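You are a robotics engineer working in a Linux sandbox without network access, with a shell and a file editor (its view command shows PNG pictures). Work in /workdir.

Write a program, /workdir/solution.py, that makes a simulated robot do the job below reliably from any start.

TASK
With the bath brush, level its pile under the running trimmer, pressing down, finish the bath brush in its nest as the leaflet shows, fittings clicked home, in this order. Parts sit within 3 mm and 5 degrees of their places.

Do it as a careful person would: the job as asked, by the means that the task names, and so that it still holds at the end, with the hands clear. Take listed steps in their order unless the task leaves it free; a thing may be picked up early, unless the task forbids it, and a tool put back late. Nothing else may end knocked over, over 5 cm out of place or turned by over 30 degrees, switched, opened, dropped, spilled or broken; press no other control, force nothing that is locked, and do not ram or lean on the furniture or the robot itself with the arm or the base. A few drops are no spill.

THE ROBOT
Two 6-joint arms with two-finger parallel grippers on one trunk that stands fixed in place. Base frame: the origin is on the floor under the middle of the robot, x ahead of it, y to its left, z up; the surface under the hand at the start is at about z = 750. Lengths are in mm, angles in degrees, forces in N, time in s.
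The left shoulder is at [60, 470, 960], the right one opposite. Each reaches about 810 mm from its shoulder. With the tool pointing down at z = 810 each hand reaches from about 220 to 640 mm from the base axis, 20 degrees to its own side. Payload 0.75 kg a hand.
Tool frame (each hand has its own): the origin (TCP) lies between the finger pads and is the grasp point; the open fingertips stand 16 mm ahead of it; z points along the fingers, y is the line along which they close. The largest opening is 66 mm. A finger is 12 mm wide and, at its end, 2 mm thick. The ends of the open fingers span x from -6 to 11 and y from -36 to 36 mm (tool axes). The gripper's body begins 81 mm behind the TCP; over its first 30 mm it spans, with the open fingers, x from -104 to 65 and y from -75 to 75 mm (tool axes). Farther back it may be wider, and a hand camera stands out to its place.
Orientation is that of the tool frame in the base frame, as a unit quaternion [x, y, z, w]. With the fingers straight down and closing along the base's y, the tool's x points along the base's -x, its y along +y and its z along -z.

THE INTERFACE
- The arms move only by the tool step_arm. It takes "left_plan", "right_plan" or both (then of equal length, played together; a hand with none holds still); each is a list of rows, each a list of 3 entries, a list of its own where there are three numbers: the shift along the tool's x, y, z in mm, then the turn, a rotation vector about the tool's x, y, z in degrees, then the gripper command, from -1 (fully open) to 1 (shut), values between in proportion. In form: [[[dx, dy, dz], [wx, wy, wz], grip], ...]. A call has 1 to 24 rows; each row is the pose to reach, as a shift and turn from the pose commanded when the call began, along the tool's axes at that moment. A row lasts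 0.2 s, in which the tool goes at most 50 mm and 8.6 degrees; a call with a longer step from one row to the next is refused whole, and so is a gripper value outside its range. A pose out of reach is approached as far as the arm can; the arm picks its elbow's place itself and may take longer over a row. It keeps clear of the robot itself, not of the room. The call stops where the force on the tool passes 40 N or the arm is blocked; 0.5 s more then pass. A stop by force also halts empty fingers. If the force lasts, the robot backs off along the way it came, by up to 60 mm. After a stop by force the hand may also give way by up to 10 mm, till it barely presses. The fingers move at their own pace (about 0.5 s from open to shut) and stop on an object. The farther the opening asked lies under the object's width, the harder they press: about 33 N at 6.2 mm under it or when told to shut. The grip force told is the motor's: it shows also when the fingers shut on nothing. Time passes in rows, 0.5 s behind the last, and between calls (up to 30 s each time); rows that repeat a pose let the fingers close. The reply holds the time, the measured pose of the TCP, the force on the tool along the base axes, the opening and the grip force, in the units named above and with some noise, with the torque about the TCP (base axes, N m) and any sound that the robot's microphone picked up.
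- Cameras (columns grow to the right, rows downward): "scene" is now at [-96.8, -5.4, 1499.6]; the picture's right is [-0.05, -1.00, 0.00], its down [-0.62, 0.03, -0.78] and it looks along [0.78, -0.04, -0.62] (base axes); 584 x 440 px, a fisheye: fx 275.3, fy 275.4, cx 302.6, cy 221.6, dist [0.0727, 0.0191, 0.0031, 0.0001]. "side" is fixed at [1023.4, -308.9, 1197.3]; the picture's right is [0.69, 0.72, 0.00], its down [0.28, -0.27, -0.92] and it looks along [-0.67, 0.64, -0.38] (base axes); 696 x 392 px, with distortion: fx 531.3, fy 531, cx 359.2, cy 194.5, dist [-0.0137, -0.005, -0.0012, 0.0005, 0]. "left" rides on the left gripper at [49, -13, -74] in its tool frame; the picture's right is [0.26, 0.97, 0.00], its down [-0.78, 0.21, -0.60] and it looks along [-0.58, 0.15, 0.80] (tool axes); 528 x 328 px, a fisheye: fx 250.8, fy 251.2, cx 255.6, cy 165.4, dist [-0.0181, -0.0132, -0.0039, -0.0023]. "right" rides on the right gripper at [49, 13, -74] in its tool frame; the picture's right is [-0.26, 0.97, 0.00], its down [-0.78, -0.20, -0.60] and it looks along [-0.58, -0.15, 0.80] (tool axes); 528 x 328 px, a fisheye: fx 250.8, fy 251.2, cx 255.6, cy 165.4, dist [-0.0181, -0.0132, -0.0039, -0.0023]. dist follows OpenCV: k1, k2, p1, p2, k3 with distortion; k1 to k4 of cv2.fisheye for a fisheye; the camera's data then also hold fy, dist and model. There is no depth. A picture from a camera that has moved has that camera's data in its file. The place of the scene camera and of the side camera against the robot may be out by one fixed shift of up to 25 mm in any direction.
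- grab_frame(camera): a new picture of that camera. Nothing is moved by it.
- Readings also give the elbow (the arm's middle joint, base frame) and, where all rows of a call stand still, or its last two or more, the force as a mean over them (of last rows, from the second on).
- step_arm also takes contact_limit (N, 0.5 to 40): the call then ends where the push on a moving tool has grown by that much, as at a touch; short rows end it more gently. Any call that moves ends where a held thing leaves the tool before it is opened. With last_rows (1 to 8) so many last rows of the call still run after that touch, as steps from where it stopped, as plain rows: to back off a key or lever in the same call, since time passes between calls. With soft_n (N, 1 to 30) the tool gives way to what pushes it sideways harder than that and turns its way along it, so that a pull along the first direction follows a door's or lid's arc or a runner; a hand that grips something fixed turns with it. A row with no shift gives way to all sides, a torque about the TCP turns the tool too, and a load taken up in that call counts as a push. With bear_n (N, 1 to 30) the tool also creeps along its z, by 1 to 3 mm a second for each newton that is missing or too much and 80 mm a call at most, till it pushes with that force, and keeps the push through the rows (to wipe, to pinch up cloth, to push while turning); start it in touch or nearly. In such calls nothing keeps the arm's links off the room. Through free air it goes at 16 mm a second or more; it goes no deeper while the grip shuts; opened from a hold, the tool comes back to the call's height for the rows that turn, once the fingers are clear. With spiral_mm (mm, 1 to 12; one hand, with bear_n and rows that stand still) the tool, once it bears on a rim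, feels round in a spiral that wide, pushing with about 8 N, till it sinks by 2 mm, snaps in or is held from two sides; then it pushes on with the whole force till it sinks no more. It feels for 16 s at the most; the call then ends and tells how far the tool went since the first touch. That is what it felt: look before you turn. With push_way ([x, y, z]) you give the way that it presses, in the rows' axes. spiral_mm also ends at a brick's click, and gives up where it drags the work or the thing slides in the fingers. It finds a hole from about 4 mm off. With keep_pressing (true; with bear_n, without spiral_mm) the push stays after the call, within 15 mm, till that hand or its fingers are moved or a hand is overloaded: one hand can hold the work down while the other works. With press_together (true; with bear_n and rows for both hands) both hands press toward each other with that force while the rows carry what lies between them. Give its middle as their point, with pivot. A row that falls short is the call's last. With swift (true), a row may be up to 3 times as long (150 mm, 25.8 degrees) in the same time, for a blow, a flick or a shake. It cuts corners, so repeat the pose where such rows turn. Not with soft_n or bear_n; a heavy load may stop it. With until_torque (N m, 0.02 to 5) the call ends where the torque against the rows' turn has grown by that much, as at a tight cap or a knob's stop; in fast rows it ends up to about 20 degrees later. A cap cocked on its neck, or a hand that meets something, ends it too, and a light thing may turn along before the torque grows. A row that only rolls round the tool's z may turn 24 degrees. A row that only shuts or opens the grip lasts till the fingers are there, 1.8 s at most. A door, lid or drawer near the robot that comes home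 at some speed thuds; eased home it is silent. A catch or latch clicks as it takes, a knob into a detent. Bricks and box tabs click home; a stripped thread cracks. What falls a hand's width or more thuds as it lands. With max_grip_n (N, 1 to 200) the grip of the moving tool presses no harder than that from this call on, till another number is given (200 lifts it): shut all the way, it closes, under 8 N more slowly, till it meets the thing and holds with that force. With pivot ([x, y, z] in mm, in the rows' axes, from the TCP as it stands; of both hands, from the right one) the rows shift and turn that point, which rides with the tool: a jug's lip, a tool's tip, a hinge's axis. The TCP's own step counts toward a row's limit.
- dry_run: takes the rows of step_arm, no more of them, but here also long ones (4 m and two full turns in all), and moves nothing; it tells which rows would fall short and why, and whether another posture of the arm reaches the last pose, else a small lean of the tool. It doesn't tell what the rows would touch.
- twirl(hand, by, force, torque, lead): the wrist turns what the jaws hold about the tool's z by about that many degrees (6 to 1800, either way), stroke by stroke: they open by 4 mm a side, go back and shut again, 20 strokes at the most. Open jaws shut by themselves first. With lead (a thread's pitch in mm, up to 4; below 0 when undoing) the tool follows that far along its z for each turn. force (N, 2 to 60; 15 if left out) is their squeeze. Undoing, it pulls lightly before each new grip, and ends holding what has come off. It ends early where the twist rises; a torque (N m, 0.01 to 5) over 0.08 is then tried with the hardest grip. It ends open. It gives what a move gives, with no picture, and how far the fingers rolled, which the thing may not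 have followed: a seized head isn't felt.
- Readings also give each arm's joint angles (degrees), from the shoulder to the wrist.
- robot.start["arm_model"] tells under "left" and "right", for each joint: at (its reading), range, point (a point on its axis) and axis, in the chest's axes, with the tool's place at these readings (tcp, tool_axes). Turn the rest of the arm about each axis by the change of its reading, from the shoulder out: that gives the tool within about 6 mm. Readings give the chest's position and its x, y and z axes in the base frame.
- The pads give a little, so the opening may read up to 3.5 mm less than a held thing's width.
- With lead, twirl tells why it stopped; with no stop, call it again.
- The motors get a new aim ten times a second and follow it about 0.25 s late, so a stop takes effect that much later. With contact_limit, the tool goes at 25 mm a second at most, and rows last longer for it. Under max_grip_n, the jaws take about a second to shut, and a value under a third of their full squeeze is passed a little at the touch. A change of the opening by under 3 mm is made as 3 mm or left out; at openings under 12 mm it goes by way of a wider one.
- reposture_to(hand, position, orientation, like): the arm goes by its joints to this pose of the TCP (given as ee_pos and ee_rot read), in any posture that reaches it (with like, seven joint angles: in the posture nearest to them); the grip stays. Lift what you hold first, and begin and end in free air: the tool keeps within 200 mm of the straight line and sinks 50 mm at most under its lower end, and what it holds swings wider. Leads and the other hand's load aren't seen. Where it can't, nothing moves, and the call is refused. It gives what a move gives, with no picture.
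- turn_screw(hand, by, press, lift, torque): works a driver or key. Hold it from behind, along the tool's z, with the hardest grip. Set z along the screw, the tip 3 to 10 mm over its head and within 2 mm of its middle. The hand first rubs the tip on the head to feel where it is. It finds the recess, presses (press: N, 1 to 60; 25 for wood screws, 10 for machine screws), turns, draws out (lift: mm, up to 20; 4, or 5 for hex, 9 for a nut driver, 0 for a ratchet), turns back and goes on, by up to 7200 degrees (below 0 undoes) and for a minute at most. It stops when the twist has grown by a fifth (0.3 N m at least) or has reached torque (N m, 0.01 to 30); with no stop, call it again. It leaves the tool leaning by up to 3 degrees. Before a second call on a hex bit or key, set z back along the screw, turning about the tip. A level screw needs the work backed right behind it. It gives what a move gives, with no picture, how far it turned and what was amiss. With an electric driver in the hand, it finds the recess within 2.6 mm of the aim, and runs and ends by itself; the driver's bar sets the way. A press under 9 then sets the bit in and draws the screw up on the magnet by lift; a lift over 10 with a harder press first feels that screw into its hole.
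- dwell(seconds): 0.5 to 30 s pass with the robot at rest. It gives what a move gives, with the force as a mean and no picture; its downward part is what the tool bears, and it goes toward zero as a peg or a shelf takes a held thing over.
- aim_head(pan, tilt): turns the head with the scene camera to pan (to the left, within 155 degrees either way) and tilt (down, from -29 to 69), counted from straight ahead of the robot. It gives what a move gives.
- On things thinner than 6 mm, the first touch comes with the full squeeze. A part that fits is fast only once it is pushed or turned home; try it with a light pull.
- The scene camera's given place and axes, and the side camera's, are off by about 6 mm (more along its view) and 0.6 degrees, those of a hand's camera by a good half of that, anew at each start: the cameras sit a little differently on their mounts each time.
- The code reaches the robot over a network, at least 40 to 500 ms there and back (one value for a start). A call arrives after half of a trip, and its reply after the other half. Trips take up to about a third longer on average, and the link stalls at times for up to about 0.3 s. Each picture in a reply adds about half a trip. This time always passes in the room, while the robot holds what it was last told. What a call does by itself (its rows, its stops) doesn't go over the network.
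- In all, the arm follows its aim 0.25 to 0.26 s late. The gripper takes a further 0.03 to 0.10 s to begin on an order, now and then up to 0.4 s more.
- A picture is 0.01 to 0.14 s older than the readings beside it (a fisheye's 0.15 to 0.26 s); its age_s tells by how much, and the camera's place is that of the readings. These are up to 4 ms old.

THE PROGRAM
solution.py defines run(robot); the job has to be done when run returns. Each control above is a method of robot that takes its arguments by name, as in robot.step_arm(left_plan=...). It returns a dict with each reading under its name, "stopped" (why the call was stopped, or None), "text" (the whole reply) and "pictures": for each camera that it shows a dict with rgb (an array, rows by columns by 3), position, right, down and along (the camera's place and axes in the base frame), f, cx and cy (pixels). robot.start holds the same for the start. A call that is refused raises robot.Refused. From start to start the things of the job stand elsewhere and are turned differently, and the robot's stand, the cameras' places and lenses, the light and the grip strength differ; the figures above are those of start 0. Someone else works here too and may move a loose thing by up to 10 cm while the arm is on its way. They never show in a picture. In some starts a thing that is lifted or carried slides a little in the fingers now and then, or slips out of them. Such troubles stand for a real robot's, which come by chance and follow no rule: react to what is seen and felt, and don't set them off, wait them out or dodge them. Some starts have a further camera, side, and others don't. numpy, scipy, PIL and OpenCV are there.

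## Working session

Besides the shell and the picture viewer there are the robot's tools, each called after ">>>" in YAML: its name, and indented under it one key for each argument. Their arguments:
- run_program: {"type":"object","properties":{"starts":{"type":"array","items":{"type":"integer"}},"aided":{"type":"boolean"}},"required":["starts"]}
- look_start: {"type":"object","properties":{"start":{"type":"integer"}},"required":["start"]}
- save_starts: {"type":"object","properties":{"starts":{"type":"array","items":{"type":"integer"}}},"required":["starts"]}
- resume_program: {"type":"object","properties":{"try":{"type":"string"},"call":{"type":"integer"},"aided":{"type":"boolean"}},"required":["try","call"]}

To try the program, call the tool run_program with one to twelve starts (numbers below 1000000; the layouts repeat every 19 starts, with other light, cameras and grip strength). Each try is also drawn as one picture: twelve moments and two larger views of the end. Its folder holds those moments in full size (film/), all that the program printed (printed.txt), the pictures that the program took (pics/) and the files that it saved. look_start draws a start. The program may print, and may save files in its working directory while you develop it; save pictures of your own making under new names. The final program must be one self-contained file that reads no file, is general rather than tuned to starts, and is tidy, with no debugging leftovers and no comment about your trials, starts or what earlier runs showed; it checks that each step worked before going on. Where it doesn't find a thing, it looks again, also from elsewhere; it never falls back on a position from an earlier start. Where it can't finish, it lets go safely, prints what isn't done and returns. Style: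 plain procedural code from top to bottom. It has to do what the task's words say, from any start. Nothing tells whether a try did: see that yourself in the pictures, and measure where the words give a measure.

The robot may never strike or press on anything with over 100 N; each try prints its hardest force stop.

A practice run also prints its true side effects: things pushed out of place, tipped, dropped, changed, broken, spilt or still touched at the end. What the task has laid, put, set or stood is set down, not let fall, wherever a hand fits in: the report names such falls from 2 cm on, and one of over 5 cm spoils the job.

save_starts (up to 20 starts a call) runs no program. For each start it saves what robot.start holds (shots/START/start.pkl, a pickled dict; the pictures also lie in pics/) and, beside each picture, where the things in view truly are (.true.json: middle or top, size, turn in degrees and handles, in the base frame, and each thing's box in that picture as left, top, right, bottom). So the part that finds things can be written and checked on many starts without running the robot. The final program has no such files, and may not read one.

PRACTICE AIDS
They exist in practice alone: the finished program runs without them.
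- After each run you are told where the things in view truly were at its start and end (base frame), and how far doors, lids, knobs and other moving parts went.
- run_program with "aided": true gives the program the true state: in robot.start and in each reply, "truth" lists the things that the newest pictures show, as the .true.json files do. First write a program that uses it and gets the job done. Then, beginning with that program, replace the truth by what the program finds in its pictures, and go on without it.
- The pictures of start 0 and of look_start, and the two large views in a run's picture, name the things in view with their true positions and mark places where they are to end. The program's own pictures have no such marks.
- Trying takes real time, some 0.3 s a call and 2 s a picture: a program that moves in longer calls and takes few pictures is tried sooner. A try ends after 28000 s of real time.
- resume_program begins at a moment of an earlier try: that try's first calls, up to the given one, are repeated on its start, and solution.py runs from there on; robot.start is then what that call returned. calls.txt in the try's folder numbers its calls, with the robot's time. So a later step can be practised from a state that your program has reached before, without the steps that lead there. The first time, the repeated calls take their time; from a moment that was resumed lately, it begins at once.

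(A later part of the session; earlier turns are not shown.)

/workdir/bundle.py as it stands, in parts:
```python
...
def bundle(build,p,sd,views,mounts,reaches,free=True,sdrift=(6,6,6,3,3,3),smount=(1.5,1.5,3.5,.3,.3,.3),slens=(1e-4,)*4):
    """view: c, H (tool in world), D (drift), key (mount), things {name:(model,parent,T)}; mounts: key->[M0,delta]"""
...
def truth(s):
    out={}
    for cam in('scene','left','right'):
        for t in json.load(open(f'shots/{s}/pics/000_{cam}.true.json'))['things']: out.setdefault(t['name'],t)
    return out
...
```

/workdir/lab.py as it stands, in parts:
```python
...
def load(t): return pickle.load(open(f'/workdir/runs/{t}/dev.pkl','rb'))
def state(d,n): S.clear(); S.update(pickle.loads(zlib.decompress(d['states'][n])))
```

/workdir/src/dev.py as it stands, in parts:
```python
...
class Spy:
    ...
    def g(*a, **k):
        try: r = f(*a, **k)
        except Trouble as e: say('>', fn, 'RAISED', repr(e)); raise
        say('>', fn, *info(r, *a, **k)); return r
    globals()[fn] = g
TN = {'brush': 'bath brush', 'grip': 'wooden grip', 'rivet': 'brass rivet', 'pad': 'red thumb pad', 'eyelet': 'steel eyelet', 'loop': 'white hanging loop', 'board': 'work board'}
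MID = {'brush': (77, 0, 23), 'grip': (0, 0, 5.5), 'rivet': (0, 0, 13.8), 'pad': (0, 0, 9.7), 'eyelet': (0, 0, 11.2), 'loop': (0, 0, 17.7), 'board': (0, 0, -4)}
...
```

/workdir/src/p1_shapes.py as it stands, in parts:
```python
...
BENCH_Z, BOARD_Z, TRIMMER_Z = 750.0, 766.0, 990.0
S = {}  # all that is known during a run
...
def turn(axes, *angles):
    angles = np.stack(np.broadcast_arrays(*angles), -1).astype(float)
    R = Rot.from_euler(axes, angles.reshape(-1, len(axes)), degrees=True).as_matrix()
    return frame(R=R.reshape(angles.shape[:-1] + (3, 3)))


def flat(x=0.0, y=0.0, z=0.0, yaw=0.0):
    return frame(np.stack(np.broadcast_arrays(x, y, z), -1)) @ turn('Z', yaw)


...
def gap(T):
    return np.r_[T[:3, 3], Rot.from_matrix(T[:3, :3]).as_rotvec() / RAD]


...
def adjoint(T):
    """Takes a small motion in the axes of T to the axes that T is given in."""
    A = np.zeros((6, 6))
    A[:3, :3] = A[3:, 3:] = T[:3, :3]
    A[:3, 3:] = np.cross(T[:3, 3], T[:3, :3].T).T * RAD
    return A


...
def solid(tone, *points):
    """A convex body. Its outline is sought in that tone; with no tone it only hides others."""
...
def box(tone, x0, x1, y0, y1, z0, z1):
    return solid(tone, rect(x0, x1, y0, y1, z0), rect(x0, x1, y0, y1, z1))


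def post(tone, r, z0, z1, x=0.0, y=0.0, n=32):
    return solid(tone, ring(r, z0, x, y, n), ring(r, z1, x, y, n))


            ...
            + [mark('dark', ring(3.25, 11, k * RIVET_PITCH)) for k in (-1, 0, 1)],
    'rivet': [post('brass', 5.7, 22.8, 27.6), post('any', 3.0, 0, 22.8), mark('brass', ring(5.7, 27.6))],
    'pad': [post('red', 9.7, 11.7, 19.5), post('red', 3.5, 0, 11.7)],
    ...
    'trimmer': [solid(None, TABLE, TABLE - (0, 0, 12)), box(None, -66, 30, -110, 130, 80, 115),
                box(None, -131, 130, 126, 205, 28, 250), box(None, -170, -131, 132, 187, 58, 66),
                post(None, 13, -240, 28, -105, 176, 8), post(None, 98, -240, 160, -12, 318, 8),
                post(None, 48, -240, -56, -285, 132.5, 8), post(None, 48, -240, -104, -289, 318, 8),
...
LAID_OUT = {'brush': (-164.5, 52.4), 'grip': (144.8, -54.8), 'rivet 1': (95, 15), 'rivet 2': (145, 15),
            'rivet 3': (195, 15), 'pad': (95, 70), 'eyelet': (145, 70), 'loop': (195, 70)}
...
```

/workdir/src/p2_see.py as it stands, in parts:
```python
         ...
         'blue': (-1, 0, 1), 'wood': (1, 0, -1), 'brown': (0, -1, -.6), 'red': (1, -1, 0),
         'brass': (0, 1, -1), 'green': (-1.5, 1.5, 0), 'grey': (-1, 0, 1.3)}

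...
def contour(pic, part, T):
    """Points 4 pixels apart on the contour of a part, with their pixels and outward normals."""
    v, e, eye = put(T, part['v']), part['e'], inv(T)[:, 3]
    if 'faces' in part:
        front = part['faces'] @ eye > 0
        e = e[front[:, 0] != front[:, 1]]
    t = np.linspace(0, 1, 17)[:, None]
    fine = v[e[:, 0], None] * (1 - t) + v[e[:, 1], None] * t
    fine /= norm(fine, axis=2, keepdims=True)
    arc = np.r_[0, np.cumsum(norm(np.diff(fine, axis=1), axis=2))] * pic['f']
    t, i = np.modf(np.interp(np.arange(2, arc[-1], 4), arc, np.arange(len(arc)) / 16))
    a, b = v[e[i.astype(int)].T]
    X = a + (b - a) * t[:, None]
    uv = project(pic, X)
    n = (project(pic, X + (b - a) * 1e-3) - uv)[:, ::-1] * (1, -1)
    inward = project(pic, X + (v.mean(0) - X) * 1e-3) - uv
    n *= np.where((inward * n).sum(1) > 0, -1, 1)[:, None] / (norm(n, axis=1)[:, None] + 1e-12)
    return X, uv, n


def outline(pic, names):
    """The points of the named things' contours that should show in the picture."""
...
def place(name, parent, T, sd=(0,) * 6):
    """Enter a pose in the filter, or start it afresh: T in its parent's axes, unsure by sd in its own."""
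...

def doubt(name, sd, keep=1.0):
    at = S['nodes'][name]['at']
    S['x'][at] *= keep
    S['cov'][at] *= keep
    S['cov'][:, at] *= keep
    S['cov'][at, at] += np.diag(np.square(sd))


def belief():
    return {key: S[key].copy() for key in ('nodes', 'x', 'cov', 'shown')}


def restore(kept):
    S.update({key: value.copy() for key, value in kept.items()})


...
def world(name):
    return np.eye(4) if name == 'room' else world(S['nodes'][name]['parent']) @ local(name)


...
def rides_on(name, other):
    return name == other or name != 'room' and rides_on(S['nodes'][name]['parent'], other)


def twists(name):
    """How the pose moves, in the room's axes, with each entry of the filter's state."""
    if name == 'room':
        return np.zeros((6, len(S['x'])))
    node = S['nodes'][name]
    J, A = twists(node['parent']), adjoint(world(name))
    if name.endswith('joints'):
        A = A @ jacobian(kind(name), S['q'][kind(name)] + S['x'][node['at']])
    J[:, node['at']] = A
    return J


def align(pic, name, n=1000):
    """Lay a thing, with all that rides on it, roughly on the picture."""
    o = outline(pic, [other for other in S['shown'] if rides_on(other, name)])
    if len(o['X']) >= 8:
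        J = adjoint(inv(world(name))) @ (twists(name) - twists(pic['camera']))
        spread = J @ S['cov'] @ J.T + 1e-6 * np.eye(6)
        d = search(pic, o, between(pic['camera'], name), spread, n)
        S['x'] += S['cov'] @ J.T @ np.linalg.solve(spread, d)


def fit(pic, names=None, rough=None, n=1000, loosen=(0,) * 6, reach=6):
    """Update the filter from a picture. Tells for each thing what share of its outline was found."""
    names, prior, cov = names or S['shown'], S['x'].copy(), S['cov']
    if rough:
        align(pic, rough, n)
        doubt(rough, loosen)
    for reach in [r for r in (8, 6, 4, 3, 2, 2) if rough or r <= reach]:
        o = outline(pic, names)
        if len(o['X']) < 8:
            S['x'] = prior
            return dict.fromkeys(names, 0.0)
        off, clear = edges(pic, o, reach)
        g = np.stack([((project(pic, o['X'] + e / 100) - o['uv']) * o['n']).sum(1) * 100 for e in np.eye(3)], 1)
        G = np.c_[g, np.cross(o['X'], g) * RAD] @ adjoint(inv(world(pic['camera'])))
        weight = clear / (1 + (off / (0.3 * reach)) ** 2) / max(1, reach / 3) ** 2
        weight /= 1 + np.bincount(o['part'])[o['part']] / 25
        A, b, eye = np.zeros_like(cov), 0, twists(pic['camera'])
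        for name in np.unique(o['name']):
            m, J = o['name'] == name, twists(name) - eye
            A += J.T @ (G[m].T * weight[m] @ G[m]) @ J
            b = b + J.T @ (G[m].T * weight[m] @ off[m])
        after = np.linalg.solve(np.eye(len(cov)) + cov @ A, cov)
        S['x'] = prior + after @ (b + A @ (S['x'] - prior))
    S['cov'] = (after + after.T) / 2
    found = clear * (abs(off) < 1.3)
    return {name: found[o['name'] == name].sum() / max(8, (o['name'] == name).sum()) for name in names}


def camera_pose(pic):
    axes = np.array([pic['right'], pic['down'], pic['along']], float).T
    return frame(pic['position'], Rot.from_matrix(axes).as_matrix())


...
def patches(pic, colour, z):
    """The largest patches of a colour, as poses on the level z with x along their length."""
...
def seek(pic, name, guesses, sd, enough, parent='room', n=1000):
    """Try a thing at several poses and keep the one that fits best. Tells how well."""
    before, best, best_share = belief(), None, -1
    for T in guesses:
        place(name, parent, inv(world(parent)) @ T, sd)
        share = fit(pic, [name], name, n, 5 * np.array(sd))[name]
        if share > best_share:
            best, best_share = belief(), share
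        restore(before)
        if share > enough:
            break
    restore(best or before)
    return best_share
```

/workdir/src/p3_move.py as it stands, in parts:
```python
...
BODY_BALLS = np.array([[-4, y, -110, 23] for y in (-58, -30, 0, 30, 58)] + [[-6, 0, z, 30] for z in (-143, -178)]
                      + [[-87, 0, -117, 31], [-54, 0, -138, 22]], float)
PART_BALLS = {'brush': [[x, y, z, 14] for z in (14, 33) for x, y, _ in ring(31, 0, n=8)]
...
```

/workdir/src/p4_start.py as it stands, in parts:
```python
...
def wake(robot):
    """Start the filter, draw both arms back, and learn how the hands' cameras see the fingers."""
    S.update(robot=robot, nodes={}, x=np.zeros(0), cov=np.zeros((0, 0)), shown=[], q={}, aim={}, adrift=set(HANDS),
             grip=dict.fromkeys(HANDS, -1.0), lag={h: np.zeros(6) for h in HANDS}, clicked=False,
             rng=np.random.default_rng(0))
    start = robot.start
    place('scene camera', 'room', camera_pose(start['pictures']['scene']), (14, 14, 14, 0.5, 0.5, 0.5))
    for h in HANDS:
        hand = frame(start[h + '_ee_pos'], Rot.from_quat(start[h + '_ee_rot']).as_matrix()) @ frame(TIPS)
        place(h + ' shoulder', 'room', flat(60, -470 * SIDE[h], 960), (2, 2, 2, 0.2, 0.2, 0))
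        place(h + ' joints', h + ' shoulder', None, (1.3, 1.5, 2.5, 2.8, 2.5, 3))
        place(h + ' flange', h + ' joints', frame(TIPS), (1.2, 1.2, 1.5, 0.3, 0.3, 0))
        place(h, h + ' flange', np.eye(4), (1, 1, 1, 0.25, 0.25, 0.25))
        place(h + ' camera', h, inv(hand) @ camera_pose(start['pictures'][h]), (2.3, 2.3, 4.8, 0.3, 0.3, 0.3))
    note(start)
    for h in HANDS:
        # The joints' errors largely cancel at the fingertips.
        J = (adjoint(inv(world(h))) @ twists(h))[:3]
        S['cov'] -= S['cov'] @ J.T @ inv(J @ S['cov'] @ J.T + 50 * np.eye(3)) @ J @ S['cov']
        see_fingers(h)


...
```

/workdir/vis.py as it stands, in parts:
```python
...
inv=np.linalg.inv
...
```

```bash
cd /workdir && cat > w3.py <<'E'
import numpy as np,sys
from numpy.linalg import norm
np.set_printoptions(precision=0,suppress=True,linewidth=200)
TABLE=np.array([[-231.8,-107],[-245.8,35.5],[-135.6,132.2],[146,133.7],[143,-83]])
E=np.roll(TABLE,-1,0)-TABLE; N=E[:,::-1]*(1,-1)/norm(E,axis=1)[:,None]
back=lambda W:(((W[...,None,:]-TABLE)*N).sum(-1)).min(-1)
rng=np.random.default_rng(0); K=60
err0=rng.normal(size=(K,2))*(3,5); err1=err0+rng.normal(size=(K,2))*(2,4); kap=rng.uniform(.15,.5,K); dr=rng.normal(size=K)*2
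sh=np.array([[-865,290],[-810,490],[-760,340]])[np.arange(K)%3]
def sim(path):
    path=np.array(path,float); W=np.tile([[-148,31.],[-37,31.]],(K,1,1))
    P=np.vstack([np.linspace(p,q,int(norm(q-p)/2.5)+2)[:-1] for p,q in zip(path,path[1:])]); ahead=np.zeros(K)
    for i,(p0,p1) in enumerate(zip(P,P[1:])):
        s=np.clip((p1[0]+110)/60,0,1); p=(p1+err0*(1-s)+err1*s)[:,None]; u=sh[:,None]-p; u/=norm(u,axis=2,keepdims=True)
        t=np.clip(((W-p)*u).sum(2,keepdims=True),0,230); W0=W.copy()
        for c,r in ((p,66),(p+t*u,42)):
            d=norm(W-c,axis=2,keepdims=True); n=(W-c)/d; tt=n[...,::-1]*(-1,1); pen=np.maximum(r+dr[:,None,None]-d,0)
            W=W+n*pen+tt*np.clip(kap[:,None,None]*(tt@(p1-p0))[...,None],-.9*pen,.9*pen)
        if p1[0]>-30: ahead+=np.maximum((W-W0)[...,0],0).sum(1)
    return W,ahead
def cost(path):
    W,a=sim(path); return (np.maximum(25-back(W),0)**2).sum(1).mean()+(a**2).mean()/8+norm(np.diff(path,axis=0),axis=1).sum()/10
if len(sys.argv)>1:
    for a in sys.argv[1:]:
        W,ah=sim(eval(a)); print(round(cost(np.array(eval(a),float))),'A',W[:,0].mean(0),'B',W[:,1].mean(0),'margin',np.percentile(back(W),[0,5,50],axis=0).T.ravel(),'ahead',np.percentile(ah,[50,90,100]))
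else:
    best=np.array([(-235,122),(-105,54),(-108,0),(-55,-20),(-20,-15),(10,0),(36,24)],float); c=cost(best)
    for k in range(1500):
        d=rng.normal(size=best.shape)*6*(rng.random(len(best))<.4)[:,None]; d[0]=d[-1]=0; d[1]*=.5; p=best+d; p[0]=p[1]+(-130,68)
        if back(p[1])<78 or p[1,1]>62: continue
        cc=cost(p)
        if cc<c: best,c=p,cc
    W,ah=sim(best); print(best.round().tolist(),c,'A',W[:,0].mean(0),'B',W[:,1].mean(0),'margin',np.percentile(back(W),[0,5,50],axis=0).T.ravel(),'ahead',np.percentile(ah,[50,90,100]))
E
time python w3.py
```

```text
[[-239.0, 116.0], [-109.0, 48.0], [-104.0, -1.0], [-71.0, 6.0], [-31.0, -1.0], [18.0, -47.0], [36.0, 24.0]] 43.389354162618275 A [-112.  -63.] B [14. 85.] margin [22. 26. 34. 31. 34. 49.] ahead [ 1.  5. 15.]
real	0m22.551s
user	0m22.528s
sys	0m0.039s
```

```bash
cd /workdir && python w3.py "[(-239,116),(-109,48),(-108,0),(-55,-5),(-25,-12),(5,-5),(22,10),(36,24)]" "[(-239,116),(-109,48),(-108,-4),(-55,-10),(-25,-10),(5,-5),(22,10),(36,24)]" "[(-239,116),(-109,48),(-108,-8),(-10,-8),(18,5),(36,24)]" "[(-239,118),(-107,51),(-108,-4),(-60,-14),(-20,-12),(15,3),(36,24)]" "[(-239,118),(-107,51),(-108,-4),(-60,-14),(-20,-12),(15,8),(36,40)]" "[(-239,118),(-107,51),(-108,0),(-60,-20),(-20,-15),(15,8),(36,40)]"
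```

```text
190 A [-111.  -64.] B [37. 86.] margin [ 9. 24. 35. 33. 38. 47.] ahead [33. 46. 59.]
176 A [-111.  -68.] B [31. 87.] margin [ 6. 19. 30. 31. 37. 46.] ahead [30. 43. 55.]
168 A [-113.  -70.] B [30. 87.] margin [ 8. 16. 27. 31. 36. 46.] ahead [29. 42. 53.]
176 A [-118.  -66.] B [27. 87.] margin [ 2. 16. 32. 31. 36. 46.] ahead [29. 41. 54.]
199 A [-118.  -66.] B [ 29. 102.] margin [ 2. 16. 32. 16. 21. 31.] ahead [31. 45. 60.]
220 A [-116.  -66.] B [ 24. 101.] margin [-4.  8. 33. 16. 21. 30.] ahead [29. 43. 62.]
```

```bash
cd /workdir && cat lab.py zoom.py; ls runs | tr '\n' ' '; grep -h "seek board" runs/*/printed.txt | awk '{print $5}' | sort | tr '\n' ' '; du -sh runs; df -h . | tail -1
```

```text
import pickle,zlib,glob,sys,time,os
exec(''.join(open(f).read() for f in sorted(glob.glob('/workdir/src/p[0-9]*.py'))))
np.set_printoptions(precision=2,suppress=True,linewidth=220)
def load(t): return pickle.load(open(f'/workdir/runs/{t}/dev.pkl','rb'))
def state(d,n): S.clear(); S.update(pickle.loads(zlib.decompress(d['states'][n])))
"""zoom.py [o] run calls... : zoom round the fingertips (o: with the state's outline after the look)"""
exec(open('lab.py').read())
from PIL import Image
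ims=[]; ov=False; W=120
for a in sys.argv[1:]:
    if a=='o': ov=not ov; continue
    if a[0]=='w': W=int(a[1:]); continue
    if '_' in a: d=load(a); continue
    n=int(a); state(d,n if n in d['states'] else n-1); p=dict(d['pics'][n]); p['dist']=[float(k) for k in p['dist']]
    h=[e[2]['camera'] for e in d['log'] if e[0]==n and e[1]=='grab_frame'][0]; p['camera']=h+' camera'
    c=project(p,put(inv(local(h+' camera')),(0,0,14))); k=480/W
    M=np.array([[k,0,240-k*c[0]],[0,k,200-k*c[1]]])
    im=cv2.warpAffine(np.array(p['rgb']),M,(480,400),flags=cv2.INTER_CUBIC); im=(255*(im/255.)**0.8).astype(np.uint8)
    if ov:
        for uv in outline(p,S['shown'])['uv']: cv2.circle(im,tuple(np.round((uv*k+M[:,2])*8).astype(int)),8,(0,255,0),-1,cv2.LINE_AA,3)
    cv2.putText(im,str(n),(5,20),0,.7,(255,255,0),2); ims.append(im)
while len(ims)%3: ims.append(ims[0]*0)
Image.fromarray(np.vstack([np.hstack(ims[i:i+3]) for i in range(0,len(ims),3)])).save('/tmp/m.jpg',quality=90)
002_start1 003_start0 004_start9 005_start9 006_start9 007_start9 008_start9 009_start9 010_start0 011_start0 011_start15 012_start0 013_start0 014_start0 015_start0 016_start10 016_start11 016_start12 016_start13 016_start15 016_start17 016_start2 016_start3 016_start4 016_start5 016_start6 016_start8 017_start10 017_start100 017_start101 017_start102 017_start103 017_start104 017_start105 017_start106 017_start107 017_start108 017_start109 017_start4 018_start9 019_start9 020_start0 020_start2 020_start5 020_start9 021_start2 022_start2 023_start2 024_start2 025_start2 026_start2 027_start2 028_start2 029_start2 030_start2 031_start2 032_start2 033_start2 034_start2 035_start2 036_start2 037_start9 038_start2 038_start9 0.33 0.56 0.56 0.6 0.6 0.6 0.61 0.61 0.62 0.66 0.66 0.68 0.7 0.72 0.73 0.73 0.74 0.74 0.75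 0.75 0.75 0.75 0.75 0.75 0.75 0.75 0.75 0.76 0.76 0.76 0.77 0.78 0.78 843M	runs
/dev/vda        252G  3.2G   78G   4% /
```

```bash
cd /workdir && cp -r src src_old && python - <<'E'
import re
def sub(f,a,b,n=1):
    s=open(f).read(); assert s.count(a)>=1,(f,a); open(f,'w').write(s.replace(a,b) if n==0 else s.replace(a,b,n))
f='src/p1_shapes.py'
sub(f,"post('any', 3.0, 0, 22.8)","post('brass', 2.75, 0, 22.8)")
sub(f,"""box(None, -131, 130, 126, 205, 28, 250), box(None, -170, -131, 132, 187, 58, 66),
""","""box(None, -131, 130, 126, 205, 28, 250), solid(None, TOMMY_BAR, TOMMY_BAR + (0, 0, 10)),
""")
sub(f,"CARD = ","TOMMY_BAR = np.array([[-169, 127, 57], [-180, 192, 57], [-131, 192, 57], [-131, 127, 57]])\nCARD = ")
f='src/p2_see.py'
sub(f,"'brass': (0, 1, -1)","'brass': (.3, .3, -1.5)")
sub(f,"Points 4 pixels apart","Points a few pixels apart")
sub(f,"np.arange(2, arc[-1], 4)","np.arange(1, arc[-1], np.clip(arc[-1] / 50, 2, 4))")
sub(f,'''def doubt(name, sd, keep=1.0):
    at = S['nodes'][name]['at']
''','''def doubt(name, sd, keep=1.0, axes=np.eye(4)):
    """Make a pose less sure by sd, which counts in the given axes (seen from its own)."""
    at, root = S['nodes'][name]['at'], adjoint(axes) * sd
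''')
sub(f,"np.diag(np.square(sd))","root @ root.T")
sub(f,"def fit(pic, names=None, rough=None,","def fit(pic, names=None, rough=(),")
sub(f,"""    if rough:
        align(pic, rough, n)
        doubt(rough, loosen)
""","""    for name in rough:
        align(pic, name, n)
        doubt(name, loosen)
""")
sub(f,"""def twists(name):""","""def riders(name):
    return [other for other in S['shown'] if rides_on(other, name)]


def twists(name):""")
sub(f,"outline(pic, [other for other in S['shown'] if rides_on(other, name)])","outline(pic, riders(name))")
sub(f,"share = fit(pic, [name], name, n, 5 * np.array(sd))[name]","share = np.mean(list(fit(pic, riders(name), [name], n, 5 * np.array(sd)).values()))")
f='src/p3_move.py'
sub(f,"+ [[-87, 0, -117, 31], [-54, 0, -138, 22]], float)","+ [[-87, 0, -117, 31], [-54, 0, -138, 22], [-19, -66, -104, 11], [-19, 66, -104, 11]], float)")
E
grep -n "loosen\|cov = names" src/p2_see.py
cat > t1.py <<'E'
exec(open('lab.py').read())
import bundle
for t in sorted(os.listdir('runs')):
    if t[:3] not in ('016','017','020','038'): continue
    try: d=load(t)
    except Exception: continue
    n=[e[0] for e in d['log'] if e[1]=='grab_frame' and e[2]['camera']=='scene']
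    if not n: continue
    n=n[0]; state(d,n-1); p=dict(d['pics'][n],camera='scene camera'); p['dist']=[float(k) for k in p['dist']]; p['smooth']=cv2.GaussianBlur(np.float32(p['rgb']),(0,0),.7)
    S['nodes']['scene camera']['T']=camera_pose(p); b=bundle.truth(int(t.split('start')[1])%19)['work board']
    place('board','room',np.eye(4))
    for name in ('brush','grip'): place(name,'board',flat(*LAID_OUT[name]),(1,1,.1,.1,.1,1))
    out=[]
    for T in patches(p,'wood',BOARD_Z)[:2]:
        for yaw in (0,180):
            be=belief(); s=seek(p,'board',[T@turn('Z',yaw)],(15,15,0,0,0,3),1); g=gap(inv(flat(*b['centre'][:2],766,b['yaw']))@world('board')); restore(be)
            out.append(f"{s:.2f}{'*' if norm(g[:2])<30 and abs(g[5])<5 else ' '}({norm(T[:2,3]-b['centre'][:2]):.0f})")
    print(t,*out)
E
OPENBLAS_NUM_THREADS=1 python t1.py
```

```text
223:def fit(pic, names=None, rough=(), n=1000, loosen=(0,) * 6, reach=6):
225:    names, prior, cov = names or S['shown'], S['x'].copy(), S['cov']
228:        doubt(name, loosen)
016_start10 0.21 (133) 0.87*(133) 0.22 (781) 0.21 (781)
016_start11 0.28 (22) 0.79*(22) 0.28 (136) 0.37 (136)
016_start12 0.17 (761) 0.19 (761) 0.21 (84) 0.19 (84)
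016_start13 0.23 (147) 0.14 (147) 0.26 (37) 0.79*(37)
016_start15 0.82*(41) 0.25 (41) 0.82*(137) 0.25 (137)
016_start17 0.85*(51) 0.26 (51) 0.18 (176) 0.33 (176)
016_start2 0.25 (135) 0.25 (135) 0.26 (48) 0.86*(48)
016_start3 0.21 (111) 0.15 (111) 0.28 (65) 0.84*(65)
016_start4 0.16 (132) 0.33 (132) 0.21 (150) 0.27 (150)
016_start5 0.22 (140) 0.84*(140) 0.20 (124) 0.15 (124)
016_start6 0.23 (108) 0.41 (108) 0.27 (73) 0.79*(73)
016_start8 0.23 (95) 0.88*(95) 0.12 (719) 0.10 (719)
017_start10 0.20 (127) 0.32 (127) 0.21 (782) 0.19 (782)
017_start100 0.12 (135) 0.86*(135) 0.11 (783) 0.15 (783)
017_start101 0.19 (85) 0.23 (85) 0.26 (179) 0.26 (179)
017_start102 0.23 (10) 0.79*(10) 0.25 (143) 0.19 (143)
017_start103 0.26 (97) 0.11 (97) 0.18 (166) 0.27 (166)
017_start104 0.26 (19) 0.81*(19) 0.24 (217) 0.21 (217)
017_start105 0.28 (137) 0.86*(137) 0.35 (36) 0.85*(36)
017_start106 0.27 (129) 0.83*(129) 0.28 (63) 0.81*(63)
017_start107 0.24 (58) 0.82*(58) 0.30 (141) 0.20 (141)
017_start108 0.13 (97) 0.29 (97) 0.26 (36) 0.82*(36)
017_start109 0.28 (126) 0.87*(126) 0.19 (738) 0.12 (738)
017_start4 0.27 (135) 0.14 (135) 0.24 (147) 0.30 (147)
020_start0 0.23 (32) 0.20 (32) 0.31 (157) 0.11 (157)
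020_start2 0.12 (144) 0.22 (144) 0.23 (157) 0.16 (157)
020_start5 0.28 (141) 0.85*(141) 0.26 (94) 0.22 (94)
020_start9 0.29 (32) 0.84*(32) 0.32 (159) 0.27 (159)
```

```bash
cd /workdir && python - <<'E'
s=open('t1.py').read()
s=s.replace("for T in patches(p,'wood',BOARD_Z)[:2]:","for T0 in patches(p,'blue',BOARD_Z+12)[:3]:")
s=s.replace("be=belief(); s=seek(p,'board',[T@turn('Z',yaw)]","T=T0@turn('Z',yaw)@flat(70,-52,-12); be=belief(); s=seek(p,'board',[T]")
open('t1.py','w').write(s)
E
OPENBLAS_NUM_THREADS=1 python t1.py
```

```text
016_start10 0.15 (1396) 0.12 (1549) 0.31 (191) 0.87*(25) 0.23 (1100) 0.21 (1047)
016_start11 0.22 (1305) 0.13 (1480) 0.28 (198) 0.79*(24) 0.17 (1563) 0.23 (1735)
016_start12 0.14 (1404) 0.30 (1558) 0.31 (175) 0.87*(3) 0.26 (1091) 0.35 (1027)
016_start13 0.16 (1364) 0.18 (1522) 0.40 (186) 0.79*(21) 0.08 (1608) 0.19 (1779)
016_start15 0.24 (1466) 0.13 (1640) 0.82*(30) 0.18 (149) 0.24 (1115) 0.22 (1069)
016_start17 0.29 (1345) 0.16 (1501) 0.85*(42) 0.33 (141) 0.28 (1055) 0.17 (1012)
016_start2 0.17 (1423) 0.09 (1578) 0.31 (182) 0.86*(7) 0.23 (1121) 0.25 (1035)
016_start3 0.24 (1411) 0.10 (1585) 0.32 (191) 0.84*(16) 0.28 (1034) 0.24 (1074)
016_start4 0.17 (1394) 0.24 (1555) 0.36 (162) 0.86*(18) 0.18 (1082) 0.17 (1041)
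016_start5 0.28 (1494) 0.16 (1669) 0.33 (153) 0.84*(34) 0.23 (229) 0.85*(67)
016_start6 0.24 (1446) 0.26 (1621) 0.27 (197) 0.79*(30) 0.13 (1639) 0.30 (1810)
016_start8 0.18 (1348) 0.24 (1506) 0.32 (177) 0.88*(6) 0.21 (1055) 0.23 (986)
017_start10 0.08 (1389) 0.09 (1542) 0.37 (178) 0.84*(21) 0.25 (1102) 0.26 (1043)
017_start100 0.24 (1451) 0.12 (1616) 0.40 (153) 0.85*(29) 0.23 (234) 0.85*(72)
017_start101 0.18 (1369) 0.21 (1526) 0.21 (188) 0.82*(17) 0.13 (1617) 0.22 (1787)
017_start102 0.10 (1407) 0.26 (1564) 0.21 (179) 0.79*(7) 0.24 (1084) 0.28 (1047)
017_start103 0.14 (1303) 0.25 (1456) 0.28 (185) 0.87*(10) 0.17 (1523) 0.21 (1694)
017_start104 0.14 (1446) 0.25 (1602) 0.36 (179) 0.81*(34) 0.27 (1112) 0.24 (1074)
017_start105 0.16 (1399) 0.29 (1552) 0.36 (169) 0.85*(21) 0.29 (246) 0.85*(79)
017_start106 0.24 (1343) 0.14 (1512) 0.30 (186) 0.81*(17) 0.16 (1621) 0.23 (1792)
017_start107 0.17 (1379) 0.10 (1532) 0.22 (178) 0.82*(8) 0.27 (1079) 0.10 (1031)
017_start108 0.16 (1377) 0.07 (1534) 0.38 (171) 0.83*(4) 0.26 (1068) 0.19 (1015)
017_start109 0.22 (1322) 0.19 (1483) 0.24 (176) 0.87*(12) 0.23 (1649) 0.24 (1566)
017_start4 0.22 (1396) 0.26 (1553) 0.39 (162) 0.87*(19) 0.18 (1081) 0.24 (1035)
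020_start0 0.22 (1417) 0.22 (1592) 0.19 (200) 0.87*(26) 0.12 (1630) 0.28 (1802)
020_start2 0.23 (1429) 0.23 (1591) 0.21 (181) 0.85*(7) 0.25 (1095) 0.21 (1062)
020_start5 0.13 (1388) 0.13 (1545) 0.33 (153) 0.84*(33) 0.21 (227) 0.85*(65)
020_start9 0.29 (1472) 0.13 (1632) 0.40 (192) 0.84*(39) 0.27 (1127) 0.23 (1079)
```

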